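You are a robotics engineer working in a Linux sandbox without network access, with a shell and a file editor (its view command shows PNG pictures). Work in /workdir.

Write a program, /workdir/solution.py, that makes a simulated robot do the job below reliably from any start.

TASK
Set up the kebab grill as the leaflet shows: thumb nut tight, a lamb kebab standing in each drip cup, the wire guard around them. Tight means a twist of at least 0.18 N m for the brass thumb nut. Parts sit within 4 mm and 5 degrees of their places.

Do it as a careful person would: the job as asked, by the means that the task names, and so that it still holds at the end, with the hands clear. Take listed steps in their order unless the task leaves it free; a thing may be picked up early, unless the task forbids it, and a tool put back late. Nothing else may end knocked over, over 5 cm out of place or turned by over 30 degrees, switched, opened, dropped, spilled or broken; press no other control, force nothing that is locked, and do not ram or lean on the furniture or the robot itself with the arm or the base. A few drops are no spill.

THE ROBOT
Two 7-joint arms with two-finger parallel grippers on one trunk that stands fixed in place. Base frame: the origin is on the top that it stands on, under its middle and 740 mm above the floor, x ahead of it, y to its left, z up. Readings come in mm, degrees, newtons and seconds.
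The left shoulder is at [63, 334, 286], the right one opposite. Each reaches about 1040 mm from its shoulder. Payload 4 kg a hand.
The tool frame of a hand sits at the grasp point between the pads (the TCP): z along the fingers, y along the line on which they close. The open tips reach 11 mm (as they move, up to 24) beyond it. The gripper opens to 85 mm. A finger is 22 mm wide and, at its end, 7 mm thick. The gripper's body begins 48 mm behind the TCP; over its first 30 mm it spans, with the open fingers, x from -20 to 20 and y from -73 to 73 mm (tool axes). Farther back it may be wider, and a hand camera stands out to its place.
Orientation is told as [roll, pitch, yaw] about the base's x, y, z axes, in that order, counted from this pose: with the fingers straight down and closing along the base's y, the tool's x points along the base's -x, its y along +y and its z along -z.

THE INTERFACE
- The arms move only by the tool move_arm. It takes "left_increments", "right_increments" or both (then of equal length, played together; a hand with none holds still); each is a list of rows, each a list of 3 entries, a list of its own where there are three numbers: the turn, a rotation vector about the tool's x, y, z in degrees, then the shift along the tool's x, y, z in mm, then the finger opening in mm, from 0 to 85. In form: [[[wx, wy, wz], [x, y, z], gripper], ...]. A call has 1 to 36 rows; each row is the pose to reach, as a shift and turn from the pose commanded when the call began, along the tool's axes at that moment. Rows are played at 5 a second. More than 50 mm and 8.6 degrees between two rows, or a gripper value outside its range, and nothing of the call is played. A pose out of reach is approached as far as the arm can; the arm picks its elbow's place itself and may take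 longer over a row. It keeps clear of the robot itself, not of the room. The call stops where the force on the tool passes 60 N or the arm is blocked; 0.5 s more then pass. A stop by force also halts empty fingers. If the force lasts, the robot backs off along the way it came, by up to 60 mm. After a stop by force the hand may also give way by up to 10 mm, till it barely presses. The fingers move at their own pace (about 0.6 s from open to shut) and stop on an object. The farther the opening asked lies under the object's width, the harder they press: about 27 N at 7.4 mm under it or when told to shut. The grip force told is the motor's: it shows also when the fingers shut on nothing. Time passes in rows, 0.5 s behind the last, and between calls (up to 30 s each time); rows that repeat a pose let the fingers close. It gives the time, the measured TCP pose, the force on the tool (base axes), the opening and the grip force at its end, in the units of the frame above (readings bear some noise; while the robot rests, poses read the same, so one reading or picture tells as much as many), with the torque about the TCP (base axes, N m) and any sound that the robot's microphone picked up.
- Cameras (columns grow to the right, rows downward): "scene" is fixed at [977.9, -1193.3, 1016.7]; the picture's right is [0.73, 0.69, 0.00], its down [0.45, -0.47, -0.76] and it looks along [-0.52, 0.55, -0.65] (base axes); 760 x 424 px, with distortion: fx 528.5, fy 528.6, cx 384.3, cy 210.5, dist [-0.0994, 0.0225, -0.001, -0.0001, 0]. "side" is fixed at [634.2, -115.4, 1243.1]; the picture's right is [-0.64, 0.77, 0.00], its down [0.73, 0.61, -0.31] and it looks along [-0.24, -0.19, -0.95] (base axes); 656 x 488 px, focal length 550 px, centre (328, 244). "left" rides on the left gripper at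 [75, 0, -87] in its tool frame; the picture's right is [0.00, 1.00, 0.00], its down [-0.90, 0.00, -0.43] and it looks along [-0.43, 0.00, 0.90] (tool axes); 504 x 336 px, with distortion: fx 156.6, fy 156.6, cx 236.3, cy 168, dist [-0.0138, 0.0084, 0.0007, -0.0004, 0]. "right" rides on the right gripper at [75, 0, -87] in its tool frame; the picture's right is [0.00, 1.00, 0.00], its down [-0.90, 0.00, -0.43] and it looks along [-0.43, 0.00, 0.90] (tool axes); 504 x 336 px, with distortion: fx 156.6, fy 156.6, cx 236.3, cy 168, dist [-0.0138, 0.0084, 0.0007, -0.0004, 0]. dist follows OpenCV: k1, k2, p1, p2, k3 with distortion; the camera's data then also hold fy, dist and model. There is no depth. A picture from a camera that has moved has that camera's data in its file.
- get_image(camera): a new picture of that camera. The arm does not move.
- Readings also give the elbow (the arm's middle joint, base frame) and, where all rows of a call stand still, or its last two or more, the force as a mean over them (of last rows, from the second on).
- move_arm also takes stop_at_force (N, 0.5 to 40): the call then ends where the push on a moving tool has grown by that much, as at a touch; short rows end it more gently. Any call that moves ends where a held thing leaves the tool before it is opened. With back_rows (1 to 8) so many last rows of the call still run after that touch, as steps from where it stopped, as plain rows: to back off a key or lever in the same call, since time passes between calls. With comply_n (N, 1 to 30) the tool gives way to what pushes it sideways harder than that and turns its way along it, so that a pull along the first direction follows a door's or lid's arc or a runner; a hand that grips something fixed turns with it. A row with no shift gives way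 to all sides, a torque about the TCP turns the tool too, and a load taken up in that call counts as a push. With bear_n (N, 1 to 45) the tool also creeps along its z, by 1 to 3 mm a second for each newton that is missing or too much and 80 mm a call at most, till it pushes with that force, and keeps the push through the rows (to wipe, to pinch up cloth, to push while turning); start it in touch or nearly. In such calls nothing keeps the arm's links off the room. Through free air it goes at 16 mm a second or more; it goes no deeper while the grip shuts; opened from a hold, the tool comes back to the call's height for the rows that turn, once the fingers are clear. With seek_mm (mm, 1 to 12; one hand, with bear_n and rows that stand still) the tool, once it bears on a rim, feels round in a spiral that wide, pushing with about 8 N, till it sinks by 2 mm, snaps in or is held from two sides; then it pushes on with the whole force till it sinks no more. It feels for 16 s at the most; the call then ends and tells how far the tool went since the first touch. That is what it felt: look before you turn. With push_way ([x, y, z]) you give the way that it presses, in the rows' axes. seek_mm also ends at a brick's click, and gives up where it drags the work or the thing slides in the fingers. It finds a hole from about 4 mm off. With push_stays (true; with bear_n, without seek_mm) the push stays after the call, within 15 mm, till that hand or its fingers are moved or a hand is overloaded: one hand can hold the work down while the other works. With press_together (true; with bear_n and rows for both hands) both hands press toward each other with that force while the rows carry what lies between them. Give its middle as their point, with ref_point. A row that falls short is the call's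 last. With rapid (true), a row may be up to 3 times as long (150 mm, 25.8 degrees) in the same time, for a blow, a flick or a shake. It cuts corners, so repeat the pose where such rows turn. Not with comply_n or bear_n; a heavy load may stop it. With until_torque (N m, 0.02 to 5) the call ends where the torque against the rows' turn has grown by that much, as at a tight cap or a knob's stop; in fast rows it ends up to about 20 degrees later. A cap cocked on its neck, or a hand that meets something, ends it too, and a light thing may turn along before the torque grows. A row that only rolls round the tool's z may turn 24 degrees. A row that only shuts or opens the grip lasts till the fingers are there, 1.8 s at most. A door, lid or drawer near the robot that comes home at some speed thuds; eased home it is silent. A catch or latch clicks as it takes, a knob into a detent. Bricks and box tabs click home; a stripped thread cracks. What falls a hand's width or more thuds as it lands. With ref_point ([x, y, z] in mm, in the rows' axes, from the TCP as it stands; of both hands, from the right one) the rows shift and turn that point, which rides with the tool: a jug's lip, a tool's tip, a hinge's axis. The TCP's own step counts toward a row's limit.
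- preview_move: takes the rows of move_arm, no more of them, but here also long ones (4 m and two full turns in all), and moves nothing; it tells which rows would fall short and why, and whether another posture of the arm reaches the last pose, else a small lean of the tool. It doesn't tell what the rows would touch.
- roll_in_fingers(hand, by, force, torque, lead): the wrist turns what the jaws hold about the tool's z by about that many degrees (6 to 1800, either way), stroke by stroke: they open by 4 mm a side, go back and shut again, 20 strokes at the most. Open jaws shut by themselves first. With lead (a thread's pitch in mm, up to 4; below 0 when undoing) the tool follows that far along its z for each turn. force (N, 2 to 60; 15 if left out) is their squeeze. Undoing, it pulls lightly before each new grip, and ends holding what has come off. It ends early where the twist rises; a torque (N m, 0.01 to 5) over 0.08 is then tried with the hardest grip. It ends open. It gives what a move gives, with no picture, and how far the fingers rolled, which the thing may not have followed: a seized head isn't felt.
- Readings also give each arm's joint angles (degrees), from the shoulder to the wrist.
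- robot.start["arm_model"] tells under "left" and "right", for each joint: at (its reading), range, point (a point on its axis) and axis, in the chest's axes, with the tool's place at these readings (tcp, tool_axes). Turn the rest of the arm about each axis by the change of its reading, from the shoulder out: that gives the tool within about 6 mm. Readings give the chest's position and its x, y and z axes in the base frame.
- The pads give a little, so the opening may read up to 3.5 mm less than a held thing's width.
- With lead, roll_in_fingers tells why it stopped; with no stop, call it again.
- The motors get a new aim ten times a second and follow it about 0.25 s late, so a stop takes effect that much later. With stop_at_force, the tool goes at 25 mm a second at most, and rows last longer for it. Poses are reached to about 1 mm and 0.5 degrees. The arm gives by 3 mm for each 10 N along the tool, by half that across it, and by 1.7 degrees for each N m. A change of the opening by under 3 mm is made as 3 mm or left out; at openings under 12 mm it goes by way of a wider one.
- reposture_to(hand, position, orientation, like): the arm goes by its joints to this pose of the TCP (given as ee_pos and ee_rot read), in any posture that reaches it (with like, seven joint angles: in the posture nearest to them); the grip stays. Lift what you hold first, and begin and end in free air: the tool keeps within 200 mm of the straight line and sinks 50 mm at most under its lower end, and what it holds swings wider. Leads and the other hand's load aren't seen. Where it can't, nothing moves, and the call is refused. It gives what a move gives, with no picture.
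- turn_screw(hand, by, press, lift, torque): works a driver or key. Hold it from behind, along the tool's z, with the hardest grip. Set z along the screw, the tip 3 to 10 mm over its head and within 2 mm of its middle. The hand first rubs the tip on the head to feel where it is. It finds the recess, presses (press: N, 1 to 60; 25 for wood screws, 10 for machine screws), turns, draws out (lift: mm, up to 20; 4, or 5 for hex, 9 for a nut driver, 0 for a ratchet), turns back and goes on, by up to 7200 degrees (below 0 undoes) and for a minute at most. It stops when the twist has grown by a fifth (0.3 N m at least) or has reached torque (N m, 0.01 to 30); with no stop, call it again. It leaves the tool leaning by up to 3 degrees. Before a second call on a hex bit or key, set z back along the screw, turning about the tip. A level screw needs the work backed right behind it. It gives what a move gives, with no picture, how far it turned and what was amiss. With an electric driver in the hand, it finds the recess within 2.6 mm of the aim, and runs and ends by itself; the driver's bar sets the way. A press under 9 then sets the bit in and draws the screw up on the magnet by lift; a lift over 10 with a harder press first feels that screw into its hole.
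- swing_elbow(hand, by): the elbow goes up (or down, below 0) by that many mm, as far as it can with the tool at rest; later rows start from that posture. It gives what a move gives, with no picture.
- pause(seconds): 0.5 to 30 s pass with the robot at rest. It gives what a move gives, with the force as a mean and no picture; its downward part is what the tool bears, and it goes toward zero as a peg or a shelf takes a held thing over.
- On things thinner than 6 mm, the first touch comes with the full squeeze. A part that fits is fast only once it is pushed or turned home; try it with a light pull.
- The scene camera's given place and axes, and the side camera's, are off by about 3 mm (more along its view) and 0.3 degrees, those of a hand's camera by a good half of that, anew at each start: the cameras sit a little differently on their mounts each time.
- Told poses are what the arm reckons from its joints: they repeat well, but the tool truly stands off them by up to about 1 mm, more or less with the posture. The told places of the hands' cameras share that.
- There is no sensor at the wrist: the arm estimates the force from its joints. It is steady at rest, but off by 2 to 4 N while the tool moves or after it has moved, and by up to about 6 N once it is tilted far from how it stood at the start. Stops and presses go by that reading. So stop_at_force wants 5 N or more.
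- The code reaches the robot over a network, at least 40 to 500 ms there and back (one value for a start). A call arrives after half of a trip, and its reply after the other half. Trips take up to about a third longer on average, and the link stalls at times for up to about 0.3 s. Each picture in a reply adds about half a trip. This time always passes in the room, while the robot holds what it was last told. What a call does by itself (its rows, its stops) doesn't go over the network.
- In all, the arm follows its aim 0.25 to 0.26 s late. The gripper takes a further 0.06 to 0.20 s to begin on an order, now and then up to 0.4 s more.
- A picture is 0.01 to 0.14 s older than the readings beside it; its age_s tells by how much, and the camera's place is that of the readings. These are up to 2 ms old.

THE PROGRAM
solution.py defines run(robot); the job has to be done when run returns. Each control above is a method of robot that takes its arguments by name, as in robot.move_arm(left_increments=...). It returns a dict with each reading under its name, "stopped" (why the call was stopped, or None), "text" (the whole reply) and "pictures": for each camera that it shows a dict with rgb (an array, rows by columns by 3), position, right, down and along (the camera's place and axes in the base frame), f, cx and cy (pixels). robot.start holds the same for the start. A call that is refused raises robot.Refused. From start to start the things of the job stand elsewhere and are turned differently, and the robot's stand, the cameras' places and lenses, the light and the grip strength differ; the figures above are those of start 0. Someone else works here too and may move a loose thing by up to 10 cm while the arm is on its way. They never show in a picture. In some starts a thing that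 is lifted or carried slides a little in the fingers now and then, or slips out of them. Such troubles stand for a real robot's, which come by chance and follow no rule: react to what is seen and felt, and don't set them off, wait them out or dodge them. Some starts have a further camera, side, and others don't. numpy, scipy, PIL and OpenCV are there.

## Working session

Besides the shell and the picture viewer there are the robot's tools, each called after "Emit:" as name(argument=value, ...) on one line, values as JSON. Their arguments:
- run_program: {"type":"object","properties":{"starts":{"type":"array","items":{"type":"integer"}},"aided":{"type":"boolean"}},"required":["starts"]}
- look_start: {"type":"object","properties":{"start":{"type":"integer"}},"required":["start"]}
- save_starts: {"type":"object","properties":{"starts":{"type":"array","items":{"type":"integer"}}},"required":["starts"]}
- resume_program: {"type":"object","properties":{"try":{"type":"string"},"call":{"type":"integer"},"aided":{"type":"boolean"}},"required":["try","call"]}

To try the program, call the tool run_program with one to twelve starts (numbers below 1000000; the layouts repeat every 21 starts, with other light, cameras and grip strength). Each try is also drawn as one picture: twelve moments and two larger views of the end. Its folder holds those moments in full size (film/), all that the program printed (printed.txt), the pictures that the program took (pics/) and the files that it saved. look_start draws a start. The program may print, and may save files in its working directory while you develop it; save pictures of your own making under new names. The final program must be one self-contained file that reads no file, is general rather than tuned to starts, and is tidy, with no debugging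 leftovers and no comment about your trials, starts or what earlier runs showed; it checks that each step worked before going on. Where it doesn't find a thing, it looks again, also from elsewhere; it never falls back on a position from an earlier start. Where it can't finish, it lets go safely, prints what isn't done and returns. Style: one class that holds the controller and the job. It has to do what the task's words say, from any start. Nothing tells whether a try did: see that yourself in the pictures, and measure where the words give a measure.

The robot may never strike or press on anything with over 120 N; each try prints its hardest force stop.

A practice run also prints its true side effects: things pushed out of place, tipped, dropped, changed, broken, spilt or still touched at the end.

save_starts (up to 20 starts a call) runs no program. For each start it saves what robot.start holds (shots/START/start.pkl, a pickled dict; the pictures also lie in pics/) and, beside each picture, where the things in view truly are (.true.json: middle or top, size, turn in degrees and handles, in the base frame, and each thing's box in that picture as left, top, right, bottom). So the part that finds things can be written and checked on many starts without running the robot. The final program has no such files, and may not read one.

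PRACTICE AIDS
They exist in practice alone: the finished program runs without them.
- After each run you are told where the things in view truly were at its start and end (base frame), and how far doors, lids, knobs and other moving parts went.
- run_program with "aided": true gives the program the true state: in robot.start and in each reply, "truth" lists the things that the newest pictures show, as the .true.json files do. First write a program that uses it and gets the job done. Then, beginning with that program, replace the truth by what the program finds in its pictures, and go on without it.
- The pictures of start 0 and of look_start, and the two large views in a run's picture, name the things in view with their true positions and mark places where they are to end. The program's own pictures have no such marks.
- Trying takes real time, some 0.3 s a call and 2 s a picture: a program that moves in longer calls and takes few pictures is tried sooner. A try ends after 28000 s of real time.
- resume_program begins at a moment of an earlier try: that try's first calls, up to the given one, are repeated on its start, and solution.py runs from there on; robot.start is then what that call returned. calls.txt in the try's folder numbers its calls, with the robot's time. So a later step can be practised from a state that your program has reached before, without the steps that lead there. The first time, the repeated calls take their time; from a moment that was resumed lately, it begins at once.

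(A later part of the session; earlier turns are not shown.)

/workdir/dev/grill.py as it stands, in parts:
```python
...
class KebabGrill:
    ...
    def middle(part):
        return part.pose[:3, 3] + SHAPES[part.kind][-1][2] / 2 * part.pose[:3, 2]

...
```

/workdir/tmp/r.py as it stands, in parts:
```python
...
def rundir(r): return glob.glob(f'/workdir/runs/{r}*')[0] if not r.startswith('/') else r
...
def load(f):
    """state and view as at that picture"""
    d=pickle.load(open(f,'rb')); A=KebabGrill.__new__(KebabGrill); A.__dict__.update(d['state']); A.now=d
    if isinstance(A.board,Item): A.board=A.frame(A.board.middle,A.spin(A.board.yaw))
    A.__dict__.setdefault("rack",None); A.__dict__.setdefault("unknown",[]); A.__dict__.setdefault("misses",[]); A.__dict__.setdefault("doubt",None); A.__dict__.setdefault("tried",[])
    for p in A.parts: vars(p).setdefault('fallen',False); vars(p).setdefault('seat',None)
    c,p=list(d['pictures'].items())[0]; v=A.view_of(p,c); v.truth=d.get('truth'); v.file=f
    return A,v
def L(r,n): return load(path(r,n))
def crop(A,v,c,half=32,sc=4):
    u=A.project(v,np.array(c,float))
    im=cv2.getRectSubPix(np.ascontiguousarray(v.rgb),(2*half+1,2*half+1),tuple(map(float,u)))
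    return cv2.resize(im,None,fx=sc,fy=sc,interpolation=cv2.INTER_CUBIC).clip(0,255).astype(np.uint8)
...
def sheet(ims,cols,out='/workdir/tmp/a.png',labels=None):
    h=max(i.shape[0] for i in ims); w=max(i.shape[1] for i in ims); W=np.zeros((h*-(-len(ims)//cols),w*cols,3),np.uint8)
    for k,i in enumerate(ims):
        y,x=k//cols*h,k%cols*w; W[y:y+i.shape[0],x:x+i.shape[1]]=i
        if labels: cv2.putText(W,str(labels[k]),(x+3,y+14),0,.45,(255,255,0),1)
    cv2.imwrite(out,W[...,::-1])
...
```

```bash
cd /workdir && cat dev/src/7_job.py; cat dev/trace.py; cat tmp/b2.py tmp/r.py tmp/ed.py tmp/mk.py tmp/exp.py tmp/show.py
```

```text
    # ---------------------------------------------------------------- taking a part

    def holds(self, hand, grip):
        if grip.shut is None:
            return self.now[hand + '_grasp_force'] > 3.
        return abs(self.now[hand + '_opening'] - grip.width - .5) < 3.5

    def squeeze(self, hand, grip):
        """Shut the fingers on a part; on meat, whose width varies, step by step till they just hold it."""
        for opening in np.arange(30., 16., -3.1) if grip.shut is None else [grip.shut]:
            self.fingers(hand, opening)
            if self.now[hand + '_grasp_force'] > 6:
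                break
        return self.holds(hand, grip)

    def check_hold(self, hand):
        if not self.holds(hand, self.load[hand].grip):
            raise RuntimeError(f'the {self.load[hand].kind} slipped out')

    def take(self, plan):
        """Look closely, grip and lift. Returns the plan that was followed, or None if a new one is needed."""
        part, hand, kind = plan.part, plan.hand, plan.part.kind
        planned = part.pose = plan.pick @ np.linalg.inv(plan.grip.local)
        top = self.middle(part) + max(part.pose[2, 2] * SHAPES[kind][-1][2] / 2, 10.) * UP
        large = kind == 'guard' or kind in ('tube', 'kebab') and part.pose[2, 2] < .7
        views = self.look(top, 220. if large else 170., (hand,), self.bearing(plan.pick[:3, 0]), 20. * (kind == 'kebab'))
        if views:
            self.examine(part, views)
        if np.abs(self.apply(part.pose - planned, self.part_points(kind))).max() > 4:
            plan = self.plan(part, plan.grips, [plan.goal], (hand,))
            if plan is None:
                return None
            planned = part.pose = plan.pick @ np.linalg.inv(plan.grip.local)
        self.misses.append(plan.pick)
        self.opening[hand] = self.gap[hand] = plan.grip.gap
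        if not self.travel(hand, self.shifted(plan.pick, 65 * UP)):
            raise RuntimeError(f'there is no clear way to the {kind}')
        self.examine(part, views + [self.snap(hand)])
        pick = part.pose @ np.linalg.inv(planned) @ plan.pick
        away = UP - pick[2, 1] * pick[:3, 1]
        near = self.shifted(pick, 28 * away)
        self.move(hand, near, 12., stop_at_force=9)
        self.settle(hand, near)
        self.move(hand, self.shifted(self.aim[hand], -28 * away), 4., stop_at_force=8)
        if np.linalg.norm(self.pose(hand)[:3, 3] - pick[:3, 3]) < 4:
            if self.squeeze(hand, plan.grip):
                self.misses.pop()
                self.lift(hand, part, plan.grip)
                return plan
            self.fingers(hand, plan.grip.gap)
        self.move(hand, self.shifted(self.aim[hand], 65 * away), 20.)
        raise RuntimeError(f'the fingers did not get hold of the {kind}')

    def lift(self, hand, part, grip):
        """Note how the part sits between the pads, and raise it."""
        tool, racked = self.pose(hand), part.kind == 'kebab' and self.stands('kebab', part.pose)
        hold = np.linalg.inv(tool) @ part.pose
        if part.kind != 'guard':
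            axis = hold[:3, 2] * [1, 0, 1] / np.hypot(hold[0, 2], hold[2, 2])
            hold = self.nudged(hold, grip.pivot, np.r_[0., 0., 0., self.swing(hold[:3, 2], axis)])
            hold[1, 3] = 0.
        part.hold, part.grip, part.origin, self.load[hand] = hold, grip, self.aim[hand], part
        self.rise(hand, 75. if racked else 45.)
        self.check_hold(hand)
        if racked:
            self.find_tip(hand, part, tool)

    def find_tip(self, hand, part, tool):
        """A kebab leans in its rack; the hole that it has left tells where its tip is in the grip."""
        view = self.snap(hand)
        offsets = np.stack(np.meshgrid(np.arange(-11., 11.1, .5), np.arange(-11., 11.1, .5), [0.]), -1).reshape(-1, 3)
        spots = part.pose[:3, 3] * [1, 1, 0] + RACK_Z * UP + offsets[np.linalg.norm(offsets, axis=1) < 11]
        around = self.flat(np.arange(0., 360., 45.))
        hole, rim = (self.sample(self.hue(view, 'light'), self.project(view, spots[:, None] + radius * around)) for radius in (.7, 6.))
        depth = np.quantile(rim, .25, axis=1) - hole.mean(axis=1)
        part.hole = spots[depth.argmax()] if depth.max() > .15 else None
        if part.hole is not None:
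            top = part.pose[:3, 3] + 180 * UP
            axis = np.linalg.solve(tool[:3, :3], top - part.hole) * [1, 0, 1]
            part.hold = self.nudged(part.hold, 180., np.r_[0., 0., 0., self.swing(part.hold[:3, 2], axis / np.linalg.norm(axis))])

    # ---------------------------------------------------------------- placing a part

    def plumb(self, tool, hold, foot):
        """The tool pose near `tool` that has the held part upright with its foot at `foot`."""
        axes = (tool @ hold)[:3, :3]
        return self.frame(foot, self.turn(self.swing(axes[:, 2], UP)) @ axes) @ np.linalg.inv(hold)

    def refit_hold(self, part, view):
        """See how the part sits in the fingers now; the picture tells little along its line of sight."""
        if part.kind == 'kebab':
            return self.refit_kebab(part, view) if part.grip.odd else None
        pose, side, none = view.tool @ part.hold, view.tool[:3, 1], np.zeros(3)
        ray = pose[:3, 3] + MARKS[part.kind].rims[0][1] * pose[:3, 2] - view.pose[:3, 3]
        across = np.cross(side, ray / np.linalg.norm(ray))
        shifts = [np.r_[2.5 * across, none], np.r_[.5 * side, none]]
        turns = shifts + [np.r_[none, 5 * side]]
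        if part.kind == 'guard':
            turns = np.diag([2., 2., 2., 2., 2., 1.])
        (shifted, score), (turned, better) = (
            self.fit([view], part.kind, self.fit([view], part.kind, pose, freedoms, 1., 8)[0], np.array(freedoms) / 2, 0., 8)
            for freedoms in (shifts, turns))
        doubt = 0. if part.kind in ('tube', 'guard') else .1
        part.hold = np.linalg.inv(view.tool) @ (turned if better > score + doubt else shifted)

    def refit_kebab(self, part, view):
        """A kebab that was picked up lying may have swung about the pads."""
        pose, side = view.tool @ part.hold, view.tool[:3, 1]

        def swung(trials):
            return self.nudged(pose, part.grip.pivot, np.c_[trials[:, :1] * pose[:3, 2], trials[:, 1:] * side])

        best, _ = self.climb(lambda trials: self.stripes(view, 'kebab', swung(trials), .5) - .004 * ((trials / [1.5, 4.]) ** 2).sum(axis=1),
                             np.zeros(2), [1.5, 4.])
        part.hold = np.linalg.inv(view.tool) @ swung(best[None])[0]

    def height(self, hand, goal):
        """How far the foot of the held part is over its place."""
        return (self.pose(hand) @ self.load[hand].hold)[2, 3] - goal.pose[2, 3]

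    def lower(self, hand, goal, height, step):
        """Let the held part down to `height` over its place, or till it bears. Returns whether it does."""
        stopped = self.move(hand, self.shifted(self.aim[hand], (height - self.height(hand, goal)) * UP), step, stop_at_force=7)
        self.check_hold(hand)
        return stopped

    def feel_in(self, hand):
        """Feel round for the hole or the rim under the held part."""
        self.play(hand, np.array([self.aim[hand]] * 3), bear_n=8, seek_mm=4, push_way=(-self.aim[hand][2, :3]).tolist())
        self.aim[hand] = self.pose(hand)

    def touch(self, hand, goal, pose):
        """Bring the held part over the tool pose `pose` and let it down. Returns its height then."""
        over = self.shifted(pose, max(self.height(hand, goal), goal.entry + 7) * UP)
        self.move(hand, self.shifted(self.aim[hand], (over[2, 3] - self.aim[hand][2, 3]) * UP), 10.)
        self.move(hand, over, 10.)
        self.settle(hand, over, 1.)
        if self.height(hand, goal) < goal.entry + 9 or not self.lower(hand, goal, goal.entry + 7, 10.):
            self.settle(hand, self.shifted(pose, (goal.entry + 7) * UP))
            self.lower(hand, goal, -8., 2.5 if goal.entry > 50 else 1.4)
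        return self.height(hand, goal)

    def insert(self, hand, part, goal):
        """Aim the held part by a picture and let it down all the way."""
        for _ in range(3):
            view = self.snap(hand)
            self.refit_hold(part, view)
            if self.track([view]) > 15:
                raise RuntimeError('the grill was moved')
            pose = self.plumb(self.aim[hand], part.hold, self.goal(part.kind, goal.seat).pose[:3, 3])
            depth = PLACES[part.kind].slack
            if part.kind == 'nut':
                depth = self.touch(hand, goal, self.shifted(pose, 4.5 * pose[:3, 1])) - 1.4
            if self.touch(hand, goal, pose) > depth:
                self.feel_in(hand)
                self.lower(hand, goal, -8., 2.5 if goal.entry > 50 else 1.4)
            if self.height(hand, goal) < depth:
                return
            self.move(hand, self.shifted(self.aim[hand], 18 * UP), 10.)
        raise RuntimeError(f'the {part.kind} does not go into its place')

    def release(self, hand, spread):
        part = self.load[hand]
        part.pose = self.pose(hand) @ part.hold
        self.fingers(hand, min(part.grip.width + spread, 85.))
        self.load[hand] = None

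    def carry(self, hand, pose):
        if not self.travel(hand, pose):
            raise RuntimeError(f'there is no clear way for the {self.load[hand].kind}')
        self.check_hold(hand)

    def put(self, plan):
        """Bring the held part to its place on the grill, let go and see that it's there."""
        part, hand, goal = plan.part, plan.hand, plan.goal
        self.carry(hand, self.plumb(plan.put, part.hold, goal.pose[:3, 3] + goal.drop * UP))
        self.insert(hand, part, goal)
        self.release(hand, goal.spread)
        tight = part.kind == 'nut' and self.tighten(hand, part)
        self.rise(hand, 50.)
        part.seat = goal.seat
        if not (tight if part.kind == 'nut' else self.seated(part)):
            raise RuntimeError(f'the {part.kind} does not sit as it should')
        part.placed = True
        if part.kind == 'cup':
            self.cups[goal.seat] = part

    def set_down(self, hand, pose, spread):
        """Let the held part down with the tool at `pose`, and let go."""
        self.carry(hand, self.shifted(pose, 45 * UP))
        self.move(hand, self.shifted(pose, 12 * UP), 8., stop_at_force=7)
        self.move(hand, self.shifted(pose, -2 * UP), 2., stop_at_force=7)
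        if self.aim[hand][2, 3] > pose[2, 3] + 15:
            self.feel_in(hand)
        self.release(hand, spread)
        self.rise(hand, 50.)

    def seated(self, part):
        """Whether a look from above, or failing that a second one, shows the part in its place."""
        kind = part.kind
        for side in (None, self.bearing(self.middle(part) - self.grill)):
            top = self.goal(kind, part.seat).pose[:3, 3] + SHAPES[kind][-1][2] * UP
            views = self.look(top, 260. if kind in ('ring', 'cup') else 200., slant=20. * (kind == 'kebab' or side is not None), side=side)
            if not views:
                return side is None
            self.track(views)
            place = self.goal(kind, part.seat).pose
            if kind == 'kebab':
                handle, score = self.fit_handle(views, place)
                pose = self.nudged(place, 0., np.r_[0., 0., 0., self.swing(UP, (handle[:3, 3] - place[:3, 3]) / 180 + UP)])
            else:
                pose, score = self.fit(views, kind, place, np.eye(6)[:2] * 1.5, .7, 8, 48)
            if score > .3 and np.linalg.norm(pose[:3, 3] - place[:3, 3]) < 4.5:
                part.pose = pose
                return True
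        return False

    def tighten(self, hand, nut):
        """Run the nut down its stud and turn the wrist back. Returns whether it took the twist twice in a row."""
        self.fingers(hand, GRIPS['nut'].gap)
        poses = self.alike('nut', self.frame(nut.pose[:3, 3])) @ self.grip_frame('nut', 0., 1.)
        pose = poses[np.argmax(poses[:, :3, 1] @ self.aim[hand][:3, 1])]
        self.move(hand, pose, 5.)
        self.settle(hand, pose)
        wrist, stops = self.now[hand + '_joint angles'][6], ''
        while not stops.endswith('xx') and len(stops) < 6:
            self.now = self.robot.roll_in_fingers(hand=hand, by=1080, force=15, torque=NUT_TORQUE, lead=1)
            stops += 'x' if any(word in (self.now['stopped'] or '') for word in ('twist', 'too hard')) else '-'
        self.aim[hand] = self.pose(hand)
        self.opening[hand] = self.gap[hand] = GRIPS['nut'].gap
        self.move(hand, self.shifted(self.aim[hand], 25 * UP), 12.)
        back = np.sign(self.shoulder[hand][1]) * (wrist - self.now[hand + '_joint angles'][6])
        self.play(hand, self.aim[hand] @ self.frame(axes=self.spin(np.linspace(0., back, int(abs(back) / 8) + 2)[1:])))
        nut.pose[2, 3] = NUT_Z
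        return stops.endswith('xx')

    # ---------------------------------------------------------------- the job

    def bring(self, kind):
        """Take a part of this kind to its place, or to a stopover. Till that is done, the part is in doubt."""
        self.doubt = self.loose(kind)[0]
        plan = self.choose(kind)
        self.doubt = plan.part
        plan = self.take(plan)
        if plan and plan.goal.final:
            self.put(plan)
        elif plan:
            self.set_down(plan.hand, plan.put, plan.goal.spread)
        if not plan or plan.goal.final or plan.part.pose[2, 2] > .99:
            self.doubt = None

    def unload(self, hand):
        """After a mishap: put what the hand still holds back where it came from, or note where it was lost."""
        part = self.load[hand]
        if self.holds(hand, part.grip):
            self.rise(hand, 20.)
            self.set_down(hand, part.origin, part.grip.gap - part.grip.width)
        else:
            self.release(hand, 25.)
            self.rise(hand, 40.)

    def prepare(self):
        """Get the arms ready and learn where everything is, keeping over the tallest part meanwhile."""
        views = [self.view_of(picture, camera) for camera, picture in self.robot.start['pictures'].items()]
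        self.unknown = [(0., 0., 3000., -1., 195.)]
        for hand in HANDS:
            self.unwind(hand)
        self.find_grill(views)
        for hand in HANDS[::1 if self.busy == 'left' else -1]:
            self.check_camera(hand)
        self.survey()
        self.unknown = []

    def work(self):
        """Place the parts in the leaflet's order. Whatever goes wrong, find out how things stand and go on."""
        tiles = itertools.cycle([(x, y, 0.) for x in (30., -270.) for y in (-300., 300., 0., -600., 600.)])
        least, idle, troubles = np.inf, 0, []
        while left := [kind for kind in PLACES for _ in range(self.wanted(kind))]:
            if len(left) < least:
                least, idle, troubles = len(left), 0, []
            if len(troubles) > 8 or idle > 30 or idle > 12 and not troubles and not self.loose(left[0]):
                raise RuntimeError(troubles[-1] if self.loose(left[0]) else f'the {left[0]} was not found')
            idle += 1
            try:
                if self.load[self.busy]:
                    self.unload(self.busy)
                elif self.doubt:
                    point = self.middle(self.doubt)
                    self.forget(self.doubt)
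                    self.doubt = None
                    self.search(point)
                elif self.loose(left[0]):
                    self.bring(left[0])
                else:
                    self.search(self.grill + next(tiles))
            except (RuntimeError, self.robot.Refused) as error:
                troubles.append(error)

    def run(self):
        try:
            self.prepare()
            self.work()
        except (RuntimeError, self.robot.Refused) as error:
            print('Not done:', ', '.join(f'{self.wanted(kind)} {kind}' for kind in PLACES if self.wanted(kind)), f'({error})')
        for hand in HANDS:
            with contextlib.suppress(RuntimeError, self.robot.Refused):
                if self.load[hand]:
                    self.move(hand, self.shifted(self.aim[hand], -300 * UP), 5., stop_at_force=7)
                    self.release(hand, 20.)
                    self.rise(hand, 50.)
                self.rest(hand)


def run(robot):
    KebabGrill(robot).run()


# ======== development tracing ========
def _trace():
    import pickle, time, sys
    np.set_printoptions(precision=1, suppress=True, linewidth=220)
    K = KebabGrill
    count, last = [0], [None]
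    LOG = open("log.txt", "w")

    def say(s, *a):
        print(file=LOG, flush=True, *[f"[{s.now['time']:.0f}|{time.process_time():.0f}]", *a])

    def pp(p):
        return f"{p.kind}{p.pose[:3, 3]}/{np.degrees(np.arccos(np.clip(p.pose[2, 2], -1, 1))):.0f}"

    def wrap(name, after):
        old = getattr(K, name)

        def new(s, *a, **k):
            pre = {id(x): (x.pose.copy(), getattr(x, 'hold', np.eye(4)).copy()) for x in a if isinstance(x, Item) and hasattr(x, 'kind')}
            try:
                r = old(s, *a, **k)
            except Exception as e:
                if not hasattr(e, 'told'):
                    say(s, '!!', name, 'raised', repr(e)[:300])
                    e.told = 1
                raise
            after(s, r, pre, *a, **k)
            return r
        setattr(K, name, new)

    def snap(s, camera):
        r = s.robot.get_image(camera=camera)
        count[0] += 1
        f, names = sys._getframe(1), []
        while f:
            if f.f_code.co_name not in ('new', '<listcomp>', 'look'):
                names.append(f.f_code.co_name)
                kind = f.f_locals.get('kind')
                if f.f_code.co_name == 'bring':
                    names = names[:1] + [str(kind)]
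                    break
            f = f.f_back
        else:
            names = names[:1]
        state = {k: v for k, v in s.__dict__.items() if k not in ('robot', 'now')}
        now = {k: v for k, v in s.now.items() if k not in ('pictures', 'arm_model')}
        pickle.dump(dict(now, pictures=r['pictures'], truth=r.get('truth'), state=state), open(f"{count[0]:03d}_{'_'.join(names)}.pkl", 'wb'))
        v = s.view_of(r['pictures'][camera], camera)
        v.n = count[0]
        last[0] = v
        return v
    K.snap = snap

    def scores(s, p, views):
        return np.array([100 * s.shows([v], p.kind, p.pose) for v in views]).round()

    def held(s, h):
        L = s.now
        return f"op {L[h + '_opening']} F {L[h + '_force']} stop {(L['stopped'] or '')[:90]}"

    def slab(f):
        return None if f is None else (f[:2, 3].round().tolist(), round(float(KebabGrill.bearing(f[:3, 0]))))

    wrap('find_grill', lambda s, r, pre, *a: say(s, 'grill', s.grill, round(s.front, 1)))
    wrap('calibrate', lambda s, r, pre, h, v: say(s, 'cal', h, len(v), s.mount[h][:3, 3], s.grill, round(s.front, 1)))
    wrap('fit_anyhow', lambda s, r, pre, v, k, p, keep: say(s, 'anyhow', [x.n for x in v], pp(s.part(k, *r)), 'mid', s.middle(s.part(k, *r)), '%.2f' % r[1]))
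    wrap('choose', lambda s, r, pre, k: say(s, '== choose', pp(r.part), f'seat {r.goal.seat}' if r.goal.final else 'RELAY ' + pp(s.part(k, r.put @ np.linalg.inv(r.grip.local), 0)), r.hand,
                                         f'score {r.score:.1f} lean {np.degrees(np.arccos(min(1, -r.pick[2, 2]))):.0f}>{np.degrees(np.arccos(min(1, -r.put[2, 2]))):.0f}', 'ODD w%.0f' % r.grip.width if r.grip.odd else ''))
    wrap('examine', lambda s, r, pre, p, v: say(s, 'examine', [x.n for x in v], pp(p), 'moved', p.pose[:3, 3] - pre[id(p)][0][:3, 3], scores(s, p, v)))
    wrap('take', lambda s, r, pre, pl: say(s, 'take', 'ok' if r else '!! REPLAN', held(s, pl.hand)))
    wrap('find_tip', lambda s, r, pre, h, p, t: say(s, 'tip', count[0], None if p.hole is None else p.hole - p.pose[:3, 3], 'foot moved', p.hold[:3, 3] - pre[id(p)][1][:3, 3]))
    wrap('refit_hold', lambda s, r, pre, p, v: say(s, 'hold', v.n, 'foot moved', p.hold[:3, 3] - pre[id(p)][1][:3, 3], 'turned', s.swing(pre[id(p)][1][:3, 2], p.hold[:3, 2]), round(100 * s.match(v, p.kind, (v.tool @ p.hold)[None], .7)[0])))
    wrap('track', lambda s, r, pre, v: say(s, 'track', v and v[0].n, s.grill, '%.1f went %.1f' % (s.front, r), '!! MOVED' * bool(r > 5)))
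    wrap('lower', lambda s, r, pre, h, g, z, st: (r or z < 0) and say(s, 'lower', 'height %.1f' % s.height(h, g), held(s, h)[:60], '' if s.height(h, g) < PLACES[s.load[h].kind].slack else '!! HIGH'))
    wrap('feel_in', lambda s, r, pre, h: say(s, 'seek', [l for l in s.now['text'].split('\n') if 'first touch' in l], held(s, h)))
    wrap('seated', lambda s, r, pre, p: say(s, 'seated', count[0], pp(p), p.pose[:3, 3] - s.goal(p.kind, p.seat).pose[:3, 3], scores(s, p, [last[0]]), '' if r else '!! NOT SEATED'))
    wrap('tighten', lambda s, r, pre, h, p: say(s, 'tight', r, s.now[h + '_ee_pos'], s.now[h + '_joint angles']))
    wrap('follow', lambda s, r, pre, h, g: r or say(s, '!! no way', h, s.aim[h][:3, 3], g[:3, 3]))
    wrap('still_there', lambda s, r, pre, p, v: r or say(s, '-- gone', pp(p), scores(s, p, v)))
    wrap('survey', lambda s, r, pre: say(s, 'parts', slab(s.board), slab(s.rack), ' '.join(f'{pp(p)}:{p.score:.2f}' for p in s.parts)))
    wrap('search', lambda s, r, pre, p: say(s, '-- search', p, count[0], 'fallen', [pp(p) for p in s.parts if p.fallen and not p.placed], 'missing', [k for k in PLACES if s.missing(k)]))
    for name in ('unload', 'set_down'):
        wrap(name, lambda s, r, pre, *a, name=name: say(s, '--', name, count[0], s.doubt and pp(s.doubt)))
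    wrap('bring', lambda *a: None)
    wrap('run', lambda s, r, pre: say(s, 'END', ' '.join(f'{k}:{s.wanted(k)}' for k in PLACES)))


_trace()
def body(A):
    """the whole job, with parts let go on the way as practice"""
    import os
    rng=np.random.default_rng(int(A.now['left_ee_pos'][0]*10)%1000+SEED)
    left=dict(DROPS); K=type(A); play=K.play; state={'n':None}
    lift=K.lift
    def lift2(s,hand,part,grip):
        state['n']=None
        if left.get(part.kind,0)>0 and not part.fallen and rng.random()<left[part.kind]/s.wanted(part.kind)*1.5:
            left[part.kind]-=1; state['n']=int(rng.integers(2,11))
        return lift(s,hand,part,grip)
    def play2(s,hand,poses,**o):
        if state['n'] is None or not s.load[hand]: return play(s,hand,poses,**o)
        n=state['n']
        if len(poses)<n: state['n']-=len(poses); return play(s,hand,poses,**o)
        state['n']=None; play(s,hand,poses[:n],**o)
        part=s.load[hand]; print('DROP',part.kind,(s.pose(hand)@part.hold)[:3,3].round(),'t',round(s.now['time']))
        s.fingers(hand,part.grip.width+5); s.fingers(hand,part.grip.shut); s.now['stopped']='let go'
        return True
    K.lift=lift2; K.play=play2
    A.run()
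SEED=0
DROPS={'cup':2,'kebab':3,'nut':1}
import sys,pickle,glob,json,time,copy
sys.path.insert(0,'/workdir/dev')
from grill import *
import grill
np.set_printoptions(precision=1,suppress=True,linewidth=220)
KIND={'ceramic ring':'ring','glass tube':'tube','tube cap':'cap','drip cup':'cup','lamb kebab':'kebab'}
def rundir(r): return glob.glob(f'/workdir/runs/{r}*')[0] if not r.startswith('/') else r
def path(r,n): return glob.glob(f'{rundir(r)}/{n:03d}_*.pkl')[0]
def load(f):
    """state and view as at that picture"""
    d=pickle.load(open(f,'rb')); A=KebabGrill.__new__(KebabGrill); A.__dict__.update(d['state']); A.now=d
    if isinstance(A.board,Item): A.board=A.frame(A.board.middle,A.spin(A.board.yaw))
    A.__dict__.setdefault("rack",None); A.__dict__.setdefault("unknown",[]); A.__dict__.setdefault("misses",[]); A.__dict__.setdefault("doubt",None); A.__dict__.setdefault("tried",[])
    for p in A.parts: vars(p).setdefault('fallen',False); vars(p).setdefault('seat',None)
    c,p=list(d['pictures'].items())[0]; v=A.view_of(p,c); v.truth=d.get('truth'); v.file=f
    return A,v
def L(r,n): return load(path(r,n))
def crop(A,v,c,half=32,sc=4):
    u=A.project(v,np.array(c,float))
    im=cv2.getRectSubPix(np.ascontiguousarray(v.rgb),(2*half+1,2*half+1),tuple(map(float,u)))
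    return cv2.resize(im,None,fx=sc,fy=sc,interpolation=cv2.INTER_CUBIC).clip(0,255).astype(np.uint8)
def draw(A,v,kind,pose,half=32,sc=4,marks=True):
    c=pose[:3,3]+pose[:3,2]*SHAPES[kind][-1][2]/2; im=crop(A,v,c,half,sc); u=A.project(v,c); m=MARKS[kind]
    for r,z in [(r,z) for r,z,w in m.rims]*marks:
        px=(A.project(v,A.apply(pose,r*A.flat(np.arange(0,360,20.))+z*UP))-u+half+.5)*sc-.5
        for p in px: cv2.circle(im,tuple(np.round(p).astype(int).tolist()),1,(0,255,0),-1)
    return im
def sheet(ims,cols,out='/workdir/tmp/a.png',labels=None):
    h=max(i.shape[0] for i in ims); w=max(i.shape[1] for i in ims); W=np.zeros((h*-(-len(ims)//cols),w*cols,3),np.uint8)
    for k,i in enumerate(ims):
        y,x=k//cols*h,k%cols*w; W[y:y+i.shape[0],x:x+i.shape[1]]=i
        if labels: cv2.putText(W,str(labels[k]),(x+3,y+14),0,.45,(255,255,0),1)
    cv2.imwrite(out,W[...,::-1])
def tilt(P): return np.degrees(np.arccos(np.clip(P[2,2],-1,1)))
def sub(f,a,b):
    f='/workdir/dev/src/'+f if '/' not in f else f
    s=open(f).read(); assert s.count(a)==1,(f,a,s.count(a)); open(f,'w').write(s.replace(a,b))
def put(f,name,text):
    """replace method `name` (with decorators) by text"""
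    import re
    f='/workdir/dev/src/'+f; s=open(f).read()
    m=re.search(r'(    @\w+\n)?    def '+name+r'\(.*?(?=\n\n    (?:def |@|# -)|\n\n\ndef |\n*\Z)',s,re.S); assert m,name
    rest=s[m.end():]
    s=s[:m.start()]+text.strip('\n')+rest if text.strip() else s[:m.start()]+rest.lstrip('\n')
    open(f,'w').write(s if s.endswith('\n') else s+'\n')
"""python tmp/mk.py RUN PICTURE body.py : a solution.py that restores the state of that picture and runs body(A)"""
import sys,glob,pickle,base64,subprocess
sys.path.insert(0,'/workdir/tmp')
subprocess.run(['python','/workdir/dev/build.py'])
f=glob.glob(f'/workdir/runs/{sys.argv[1]}/{int(sys.argv[2]):03d}_*.pkl')[0]
st=pickle.load(open(f,'rb'))['state']
s=open('/workdir/solution.py').read()+'\n'+open(sys.argv[3]).read()+f'''
def run(robot):
    import pickle,base64
    A=KebabGrill(robot); aim=A.aim
    A.__dict__.update(pickle.loads(base64.b64decode({base64.b64encode(pickle.dumps(st))!r})))
    A.aim=aim
    body(A)
'''
open('/workdir/solution.py','w').write(s)
"""python tmp/exp.py body.py : a solution.py that runs body(A) from the start"""
import sys,subprocess
subprocess.run(['python','/workdir/dev/build.py'])
s=open('/workdir/solution.py').read()+'\n'+open(sys.argv[1]).read()+'''
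def run(robot):
    body(KebabGrill(robot))
'''
open('/workdir/solution.py','w').write(s)
from r import *
r=sys.argv[1]; ns=[int(a) for a in sys.argv[2:]]
sc=1.5 if len(ns)<=4 else 1
sheet([cv2.resize(L(r,n)[1].rgb.astype(np.uint8),None,fx=sc,fy=sc,interpolation=cv2.INTER_CUBIC) for n in ns],2 if len(ns)<=4 else 3,labels=ns)
```

```bash
cd /workdir && ls runs | tail -8; for r in runs/034*; do echo $r; grep -n "anyhow\|choose nut\|tight\|DROP" $r/log.txt $r/printed.txt | cut -c1-200 | head -24; done
```

```text
032_start3
032_start8
033_start13
033_start19
033_start5
034_start13
034_start19
034_start5
runs/034_start13
runs/034_start13/log.txt:41:[236|27] == choose nut[ 337.7 -616.     8.9]/2 seat None right score 13.0 lean 2>0 
runs/034_start13/log.txt:49:[264|31] anyhow [43, 42] cup[ 536.6 -485.6   33.1]/155 mid [ 529.4 -485.    17.7] 0.33
runs/034_start13/log.txt:50:[264|33] anyhow [44, 43, 41] cup[ 339.8 -300.8   71.2]/86 mid [ 322.8 -301.1   72.5] 0.26
runs/034_start13/log.txt:51:[264|35] anyhow [42, 41, 43] cup[ 469.7 -712.7   37.4]/109 mid [ 476.7 -727.3   32. ] 0.36
runs/034_start13/log.txt:52:[264|36] anyhow [41, 44, 42] cup[ 228.9 -630.3    2.2]/9 mid [ 231.3 -629.5   19. ] 0.63
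runs/034_start13/log.txt:53:[264|38] anyhow [44, 43, 41] cup[ 333.1 -378.    82. ]/167 mid [ 332.6 -374.2   65.4] -0.13
runs/034_start13/log.txt:54:[264|40] anyhow [41, 42, 44] cup[ 325.1 -789.4    8.4]/41 mid [ 327.3 -778.6   21.3] 0.49
runs/034_start13/log.txt:55:[291|44] anyhow [45, 46, 47] cup[ 232.1 -629.8    1.3]/2 mid [ 232.5 -629.5   18.3] 0.61
runs/034_start13/log.txt:56:[305|48] anyhow [48, 49, 50] cup[ 325.6 -780.1    1.4]/2 mid [ 326.  -780.7   18.3] 0.65
runs/034_start13/log.txt:57:[328|52] anyhow [51, 52, 53] cup[ 525.8 -486.1    7.3]/26 mid [ 533.3 -486.1   22.5] 0.44
runs/034_start13/log.txt:58:[345|56] anyhow [54, 55, 56] cup[ 475.6 -728.7   11.1]/4 mid [ 476.2 -727.8   28.1] 0.60
runs/034_start13/log.txt:59:[345|58] anyhow [44, 43, 41] nut[ 343.2 -507.9    9.4]/0 mid [ 343.2 -507.9   17.4] 0.74
runs/034_start13/log.txt:60:[345|59] anyhow [43, 44, 42] nut[ 401.5 -393.4   12.6]/77 mid [ 397.4 -386.8   14.3] 0.31
runs/034_start13/log.txt:61:[345|60] anyhow [44, 43, 41] nut[ 342.8 -410.9   12.1]/81 mid [ 342.7 -403.    13.4] 0.30
runs/034_start13/log.txt:62:[345|61] anyhow [43, 42] nut[ 579.2 -497.    21.6]/113 mid [ 571.8 -497.    18.5] 0.38
runs/034_start13/log.txt:63:[345|62] anyhow [44, 41, 42] nut[ 272.3 -356.    17.1]/92 mid [ 266.2 -361.1   16.7] 0.33
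runs/034_start13/log.txt:64:[345|63] anyhow [43, 42] nut[ 524.8 -538.    12.6]/71 mid [ 528.4 -531.4   15.1] 0.21
runs/034_start13/log.txt:65:[370|65] anyhow [57, 58, 59] nut[ 343.8 -507.8    8.5]/0 mid [ 343.8 -507.8   16.5] 0.61
runs/034_start13/log.txt:67:[370|65] == choose nut[ 343.8 -507.8    8.5]/0 seat None right score 11.9 lean 15>15 
runs/034_start13/log.txt:75:[832|66] tight False [345.4, -299.8, 251.4] [6.3, 0.9, 0.2, 116.7, 0.2, 62.0, 2.7]
runs/034_start13/log.txt:78:[840|68] anyhow [63, 64] nut[ 129.5 -340.3    2.8]/27 mid [ 125.9 -340.4    9.9] 0.36
runs/034_start13/log.txt:79:[840|69] anyhow [64, 63, 65] nut[ 386.4 -353.1   47.5]/2 mid [ 386.3 -352.9   55.5] 0.54
runs/034_start13/log.txt:80:[840|70] anyhow [65, 66, 64] nut[ 396.2 -198.2   17.4]/94 mid [ 393.1 -205.6   16.9] 0.34
runs/034_start13/log.txt:81:[840|72] anyhow [64, 63, 65] nut[ 358.3 -390.    13. ]/87 mid [ 359.  -397.9   13.5] 0.33
runs/034_start19
runs/034_start19/log.txt:41:[246|27] == choose nut[ 299.2 -698.8    1.4]/12 seat None right score 11.9 lean 27>15 
runs/034_start19/log.txt:48:[279|30] anyhow [44, 41, 43] nut[ 296.7 -563.4   20. ]/57 mid [ 302.1 -567.4   24.3] 0.54
runs/034_start19/log.txt:49:[279|31] anyhow [43, 44, 42] nut[ 309.2 -317.8   20.9]/116 mid [ 313.8 -323.4   17.4] 0.37
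runs/034_start19/log.txt:50:[279|32] anyhow [44, 43, 41] nut[ 237.4 -342.4   21.7]/113 mid [ 236.7 -349.7   18.5] 0.36
runs/034_start19/log.txt:51:[279|33] anyhow [42, 43] nut[ 481.9 -621.8   20.8]/109 mid [ 474.3 -621.8   18.1] 0.39
runs/034_start19/log.txt:52:[279|34] anyhow [43, 42] nut[ 483.7 -352.3   21. ]/111 mid [ 476.2 -352.3   18.1] 0.36
runs/034_start19/log.txt:53:[279|34] anyhow [42, 43] nut[ 482.  -586.2   20.8]/109 mid [ 474.5 -586.3   18.2] 0.38
runs/034_start19/log.txt:54:[307|37] anyhow [45, 46, 47] nut[ 296.1 -564.9   18.8]/54 mid [ 301.8 -568.1   23.5] 0.58
runs/034_start19/log.txt:58:[331|50] anyhow [48, 51, 49] nut[ 303.5 -567.7   13.6]/12 mid [ 304.4 -569.1   21.4] 0.53
runs/034_start19/log.txt:59:[331|51] anyhow [51, 50, 48] nut[ 308.  -319.1   21.5]/116 mid [ 312.5 -324.8   18. ] 0.37
runs/034_start19/log.txt:60:[331|52] anyhow [51, 50, 48] nut[ 243.8 -342.3   21.3]/113 mid [ 243.8 -349.7   18.2] 0.35
runs/034_start19/log.txt:61:[331|53] anyhow [49, 50] nut[ 481.6 -618.5   20.8]/109 mid [ 474.1 -618.3   18.1] 0.38
runs/034_start19/log.txt:62:[331|53] anyhow [50, 49] nut[ 484.2 -349.1   20.4]/110 mid [ 476.6 -349.    17.7] 0.38
runs/034_start19/log.txt:63:[331|54] anyhow [49, 50] nut[ 482.5 -584.8   20.7]/109 mid [ 474.9 -584.8   18.1] 0.38
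runs/034_start19/log.txt:64:[360|56] anyhow [52, 53, 54] nut[ 296.4 -564.6   18.4]/54 mid [ 301.9 -568.1   23.1] 0.59
runs/034_start19/log.txt:68:[384|69] anyhow [55, 58, 56] nut[ 303.1 -567.8   13.6]/15 mid [ 304.6 -569.1   21.3] 0.54
runs/034_start19/log.txt:69:[384|70] anyhow [58, 57, 55] nut[ 314.2 -314.    21.3]/115 mid [ 318.8 -319.6   17.8] 0.36
runs/034_start19/log.txt:70:[384|71] anyhow [58, 57, 55] nut[ 247.6 -342.5   21.1]/113 mid [ 247.6 -349.9   18. ] 0.37
runs/034_start19/log.txt:71:[384|71] anyhow [56, 57] nut[ 481.9 -613.5   20.6]/109 mid [ 474.4 -613.5   18. ] 0.40
runs/034_start19/log.txt:72:[384|72] anyhow [57, 56] nut[ 484.1 -350.1   20.8]/108 mid [ 476.5 -349.9   18.3] 0.38
runs/034_start19/log.txt:73:[384|73] anyhow [56, 57] nut[ 482.2 -586.1   20.7]/109 mid [ 474.7 -586.1   18.1] 0.39
runs/034_start19/log.txt:74:[412|75] anyhow [59, 60, 61] nut[ 296.3 -564.8   18.8]/55 mid [ 301.9 -568.1   23.4] 0.60
runs/034_start19/log.txt:78:[433|85] anyhow [62, 65, 63] nut[ 303.6 -567.8   13.4]/12 mid [ 304.4 -569.1   21.3] 0.51
runs/034_start19/log.txt:79:[433|86] anyhow [65, 64, 62] nut[ 313.2 -314.5   21.5]/116 mid [ 317.8 -320.1   18. ] 0.36
runs/034_start5
runs/034_start5/log.txt:41:[334|29] == choose nut[ 134.2 -461.1   -0.9]/7 seat None right score 11.0 lean 33>30 
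runs/034_start5/log.txt:49:[374|33] anyhow [41, 44, 42] cup[ 291.6 -398.2   11.5]/1 mid [ 291.6 -398.    28.5] 0.66
runs/034_start5/log.txt:50:[374|34] anyhow [41, 44] cup[  68.3 -688.8   32.2]/132 mid [  64.8 -676.7   20.8] 0.27
runs/034_start5/log.txt:51:[374|36] anyhow [43, 42, 41] cup[ 405.2 -120.7   25. ]/93 mid [ 420.  -129.    24.1] 0.05
runs/034_start5/log.txt:52:[374|38] anyhow [42, 41, 43] cup[ 373.9 -494.6    2.6]/8 mid [ 372.1 -493.    19.5] 0.68
runs/034_start5/log.txt:53:[374|40] anyhow [43, 42, 41] cup[ 434.9 -395.9   29.7]/109 mid [ 420.9 -388.    24.1] 0.01
runs/034_start5/log.txt:54:[374|42] anyhow [42, 41, 43] cup[ 363.2 -644.3   29.7]/141 mid [ 366.2 -654.6   16.5] -0.75
runs/034_start5/log.txt:55:[404|46] anyhow [45, 46, 47] cup[ 290.9 -399.1   10.9]/3 mid [ 291.7 -398.7   27.9] 0.57
runs/034_start5/log.txt:56:[404|47] anyhow [42, 43, 41] nut[ 359.1 -398.8    9.5]/2 mid [ 359.2 -399.1   17.5] 0.71
runs/034_start5/log.txt:57:[404|48] anyhow [42, 41, 43] nut[ 365.5 -662.     8. ]/47 mid [ 365.2 -656.1   13.5] 0.46
runs/034_start5/log.txt:58:[404|49] anyhow [42, 41, 43] nut[ 408.3 -667.8    6.8]/38 mid [ 406.3 -663.2   13.1] 0.43
runs/034_start5/log.txt:59:[404|50] anyhow [43, 44, 42] nut[ 320.3 -252.1   24.1]/85 mid [ 312.3 -251.9   24.8] 0.26
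runs/034_start5/log.txt:60:[404|50] anyhow [43, 42] nut[ 480.8 -117.1   20.5]/113 mid [ 473.4 -117.2   17.4] 0.38
runs/034_start5/log.txt:61:[404|51] anyhow [43, 42] nut[ 480.5 -159.4   21.7]/112 mid [ 473.1 -159.5   18.8] 0.40
runs/034_start5/log.txt:62:[434|53] anyhow [48, 49, 50] nut[ 359.5 -399.1    9.3]/0 mid [ 359.5 -399.1   17.3] 0.62
runs/034_start5/log.txt:64:[434|53] == choose nut[ 359.5 -399.1    9.3]/0 seat None right score 7.6 lean 30>30 
runs/034_start5/log.txt:69:[466|56] anyhow [56, 55, 53] nut[ 311.2 -324.6    9.4]/1 mid [ 311.3 -324.7   17.4] 0.68
runs/034_start5/log.txt:70:[466|57] anyhow [53, 54, 56] nut[ 363.1 -661.1    8.1]/44 mid [ 364.1 -655.6   13.8] 0.46
runs/034_start5/log.txt:71:[466|58] anyhow [54, 53, 55] nut[ 406.4 -667.6    6.4]/36 mid [ 405.2 -663.    12.9] 0.47
runs/034_start5/log.txt:72:[466|59] anyhow [55, 56, 54] nut[ 479.7 -159.4   20.1]/114 mid [ 472.3 -159.4   16.9] 0.23
runs/034_start5/log.txt:73:[466|60] anyhow [56, 55, 53] nut[ 313.2 -257.4   28.2]/109 mid [ 319.8 -261.    25.6] 0.27
runs/034_start5/log.txt:74:[466|61] anyhow [56, 55] nut[ 123.6 -363.7    5. ]/25 mid [ 125.8 -361.1   12.3] 0.24
runs/034_start5/log.txt:75:[489|63] anyhow [57, 58, 59] nut[ 311.3 -324.2    9.3]/0 mid [ 311.3 -324.2   17.3] 0.69
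runs/034_start5/log.txt:77:[489|63] == choose nut[ 311.3 -324.2    9.3]/0 seat None right score 11.8 lean 15>15 
```

```bash
cd /workdir/tmp && cat > n1.py <<'E'
from r import *
ims=[];lab=[]
for run,ns,mid in (('034_start13',(57,58,59,60,61),(343.8,-507.8,17)),('034_start5',(57,58,59,60,61),(311.3,-324.2,17.3)),('034_start19',(45,46,47,52,53),(301.8,-568.1,23.5))):
    for n in ns:
        A,v=L(run,n); ims.append(crop(A,v,mid,22,6)); lab.append(f'{run[-2:]}:{n}')
# upright examples
for run in ('034_start13','034_start5','034_start19'):
    for f in sorted(glob.glob(rundir(run)+'/*take_nut.pkl'))[:2]:
        A,v=load(f); p=[p for p in A.parts if p.kind=='nut'][0]; ims.append(crop(A,v,A.middle(p),22,6)); lab.append('up '+f[-16:-13])
sheet(ims[:20],5,labels=lab)
E
python n1.py
```

```text
(no output)
```

View /workdir/tmp/a.png

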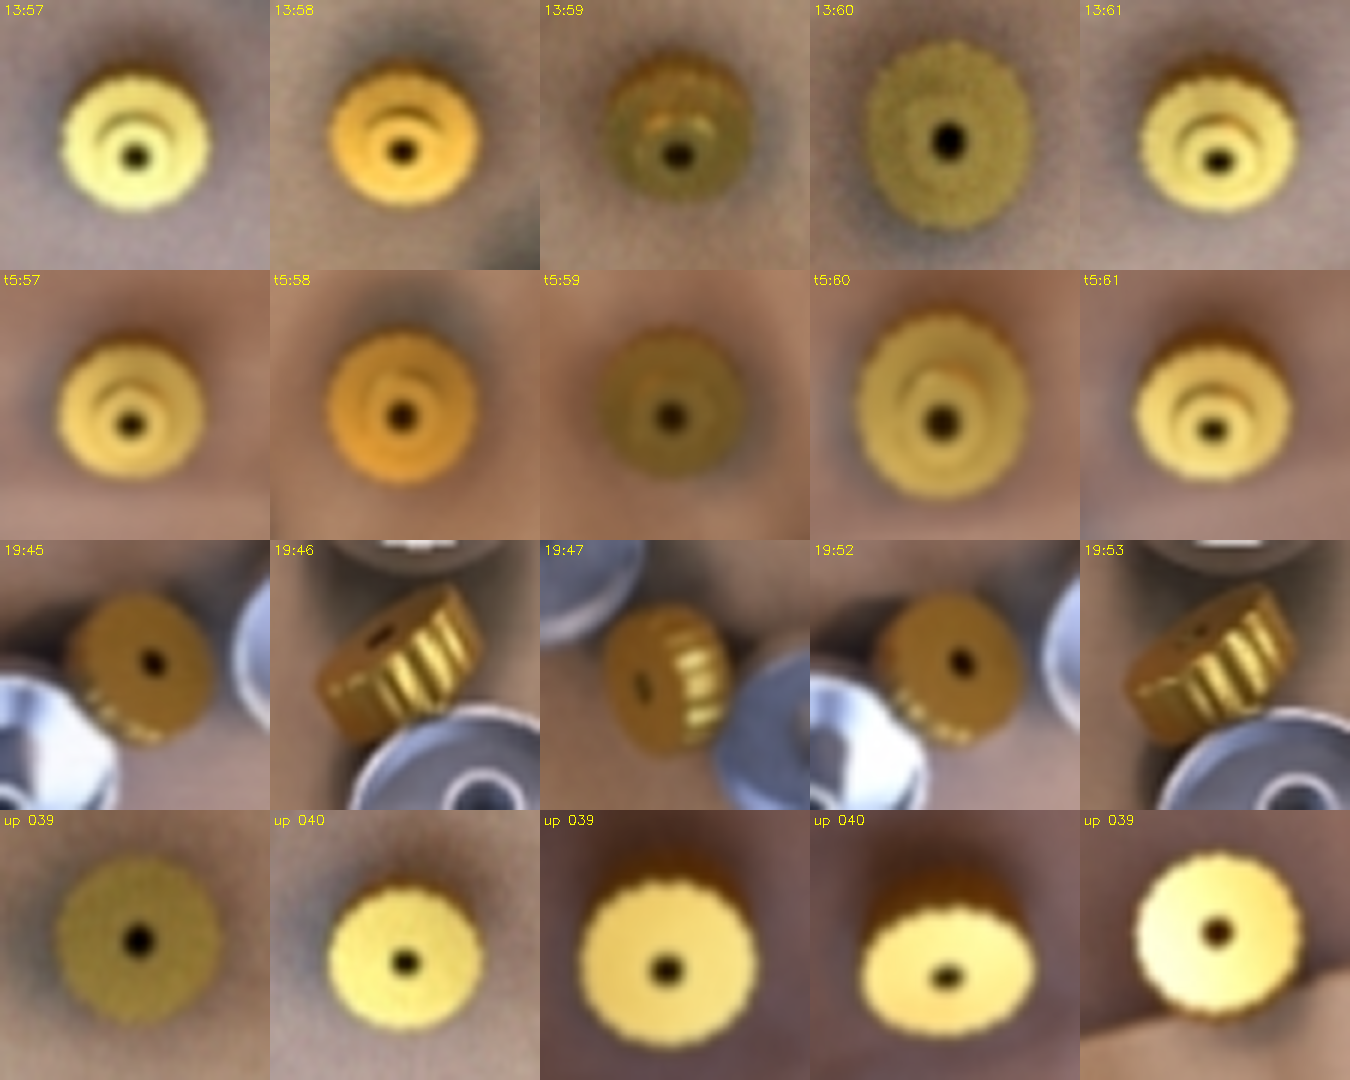

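```bash
cd /workdir/tmp && cat cases.py g3.py; ls ../runs/033_start5 | head -80 | tr '\n' ' '
```

```text
# run, first picture (2 far, 1 extra, 3 near), kind, centre, tilt
SMALL=[('033_start5',112,'cup',[476,-127,17],138),('033_start13',92,'cup',[533,-486,22],33),('033_start13',99,'cup',[324,-574,27],139),
('033_start13',127,'ring',[336,-419,24],106),('033_start19',107,'cup',[341,-383,17],180),('033_start19',121,'cap',[153,-465,12],18),
('033_start5',105,'cup',[248,-204,28],6),('033_start5',75,'cup',[422,-589,17],0),('033_start5',82,'cup',[481,-382,17],0),('033_start5',119,'ring',[210,-174,19],0),
('033_start13',120,'cap',[278,-553,17],0),('033_start19',114,'cup',[438,-510,18],6),('033_start19',89,'cup',[154,-693,18],6),('033_start19',128,'ring',[215,-427,19],0),
('033_start5',126,'nut',[134,-461,8],-1),('033_start19',135,'nut',[299,-699,8],-1)]
KEB=[('033_start5',29,[273,96,60],76),('033_start5',45,[357,123,39],112),('033_start13',29,[366,-200,59],76),('033_start13',42,[447,13,13],90),
('033_start13',63,[518,-231,23],101),('033_start13',71,[415,-21,13],90),('033_start19',29,[185,26,36],110),('033_start19',42,[214,-124,12],90),
('033_start19',50,[333,45,12],90),('033_start19',63,[287,-58,48],90),('033_start19',71,[140,-66,33],108)]
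from r import *; from cases import *
SMALL[-2]=('033_start5',126,'nut',[112.5,-424,8],180); SMALL[-1]=('033_start19',135,'nut',[249,-698,14.5],90)
def views(r,n):
    vs=[]
    for i in range(5):
        try: A,v=L(r,n+i); vs.append(v)
        except IndexError: pass
    A.rack=A.frame(A.grill+[50,194,0]); return A,vs
if __name__=='__main__':
  for r,n,k,c,t in SMALL*('s' in sys.argv)+[(r,n,'kebab',c,t) for r,n,c,t in KEB]*('k' in sys.argv):
    A,vs=views(r,n); c=np.array(c,float); t0=time.time()
    for p in A.known[:-1] if hasattr(A,'known') else []: A.parts.append(A.part('cup',A.frame(p),1))
    P=A.suspects(k,vs[:2],A.grid(c-260,c+260)); t1=time.time()
    out=f'{r[4:]} {n} {k} {t} {t1-t0:.1f}s:'
    for p in P:
        w=A.witnesses(vs[:2],p); 
        pose,s=A.fit_anyhow(w,k,p,2) if w else (None,0)
        d=np.linalg.norm(p-c)
        out+=f" {'*' if d<30 else ''}{d:.0f}/{s:.2f}"
    print(out,f'{time.time()-t1:.1f}s')
001_find_grill.pkl 002_check_camera.pkl 003_check_camera.pkl 004_check_camera.pkl 005_check_camera.pkl 006_check_camera.pkl 007_check_camera.pkl 008_check_camera.pkl 009_check_camera.pkl 010_survey.pkl 011_survey.pkl 012_survey.pkl 013_survey.pkl 014_survey.pkl 015_survey.pkl 016_survey.pkl 017_survey.pkl 018_survey.pkl 019_survey.pkl 020_survey.pkl 021_survey.pkl 022_view_rack.pkl 023_view_rack.pkl 024_view_rack.pkl 025_view_rack.pkl 026_take.pkl 027_take.pkl 028_find_tip.pkl 029_shots.pkl 030_shots.pkl 031_body.pkl 032_body.pkl 033_body.pkl 034_take.pkl 035_take.pkl 036_find_tip.pkl 037_shots.pkl 038_shots.pkl 039_body.pkl 040_body.pkl 041_body.pkl 042_take.pkl 043_take.pkl 044_find_tip.pkl 045_shots.pkl 046_shots.pkl 047_body.pkl 048_body.pkl 049_body.pkl 050_take.pkl 051_take.pkl 052_find_tip.pkl 053_shots.pkl 054_shots.pkl 055_body.pkl 056_body.pkl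 057_body.pkl 058_take.pkl 059_take.pkl 060_find_tip.pkl 061_shots.pkl 062_shots.pkl 063_take.pkl 064_take.pkl 065_take.pkl 066_take.pkl 067_find_tip.pkl 068_shots.pkl 069_shots.pkl 070_body.pkl 071_body.pkl 072_body.pkl 073_take.pkl 074_take.pkl 075_shots.pkl 076_shots.pkl 077_body.pkl 078_body.pkl 079_body.pkl 080_take.pkl 
```

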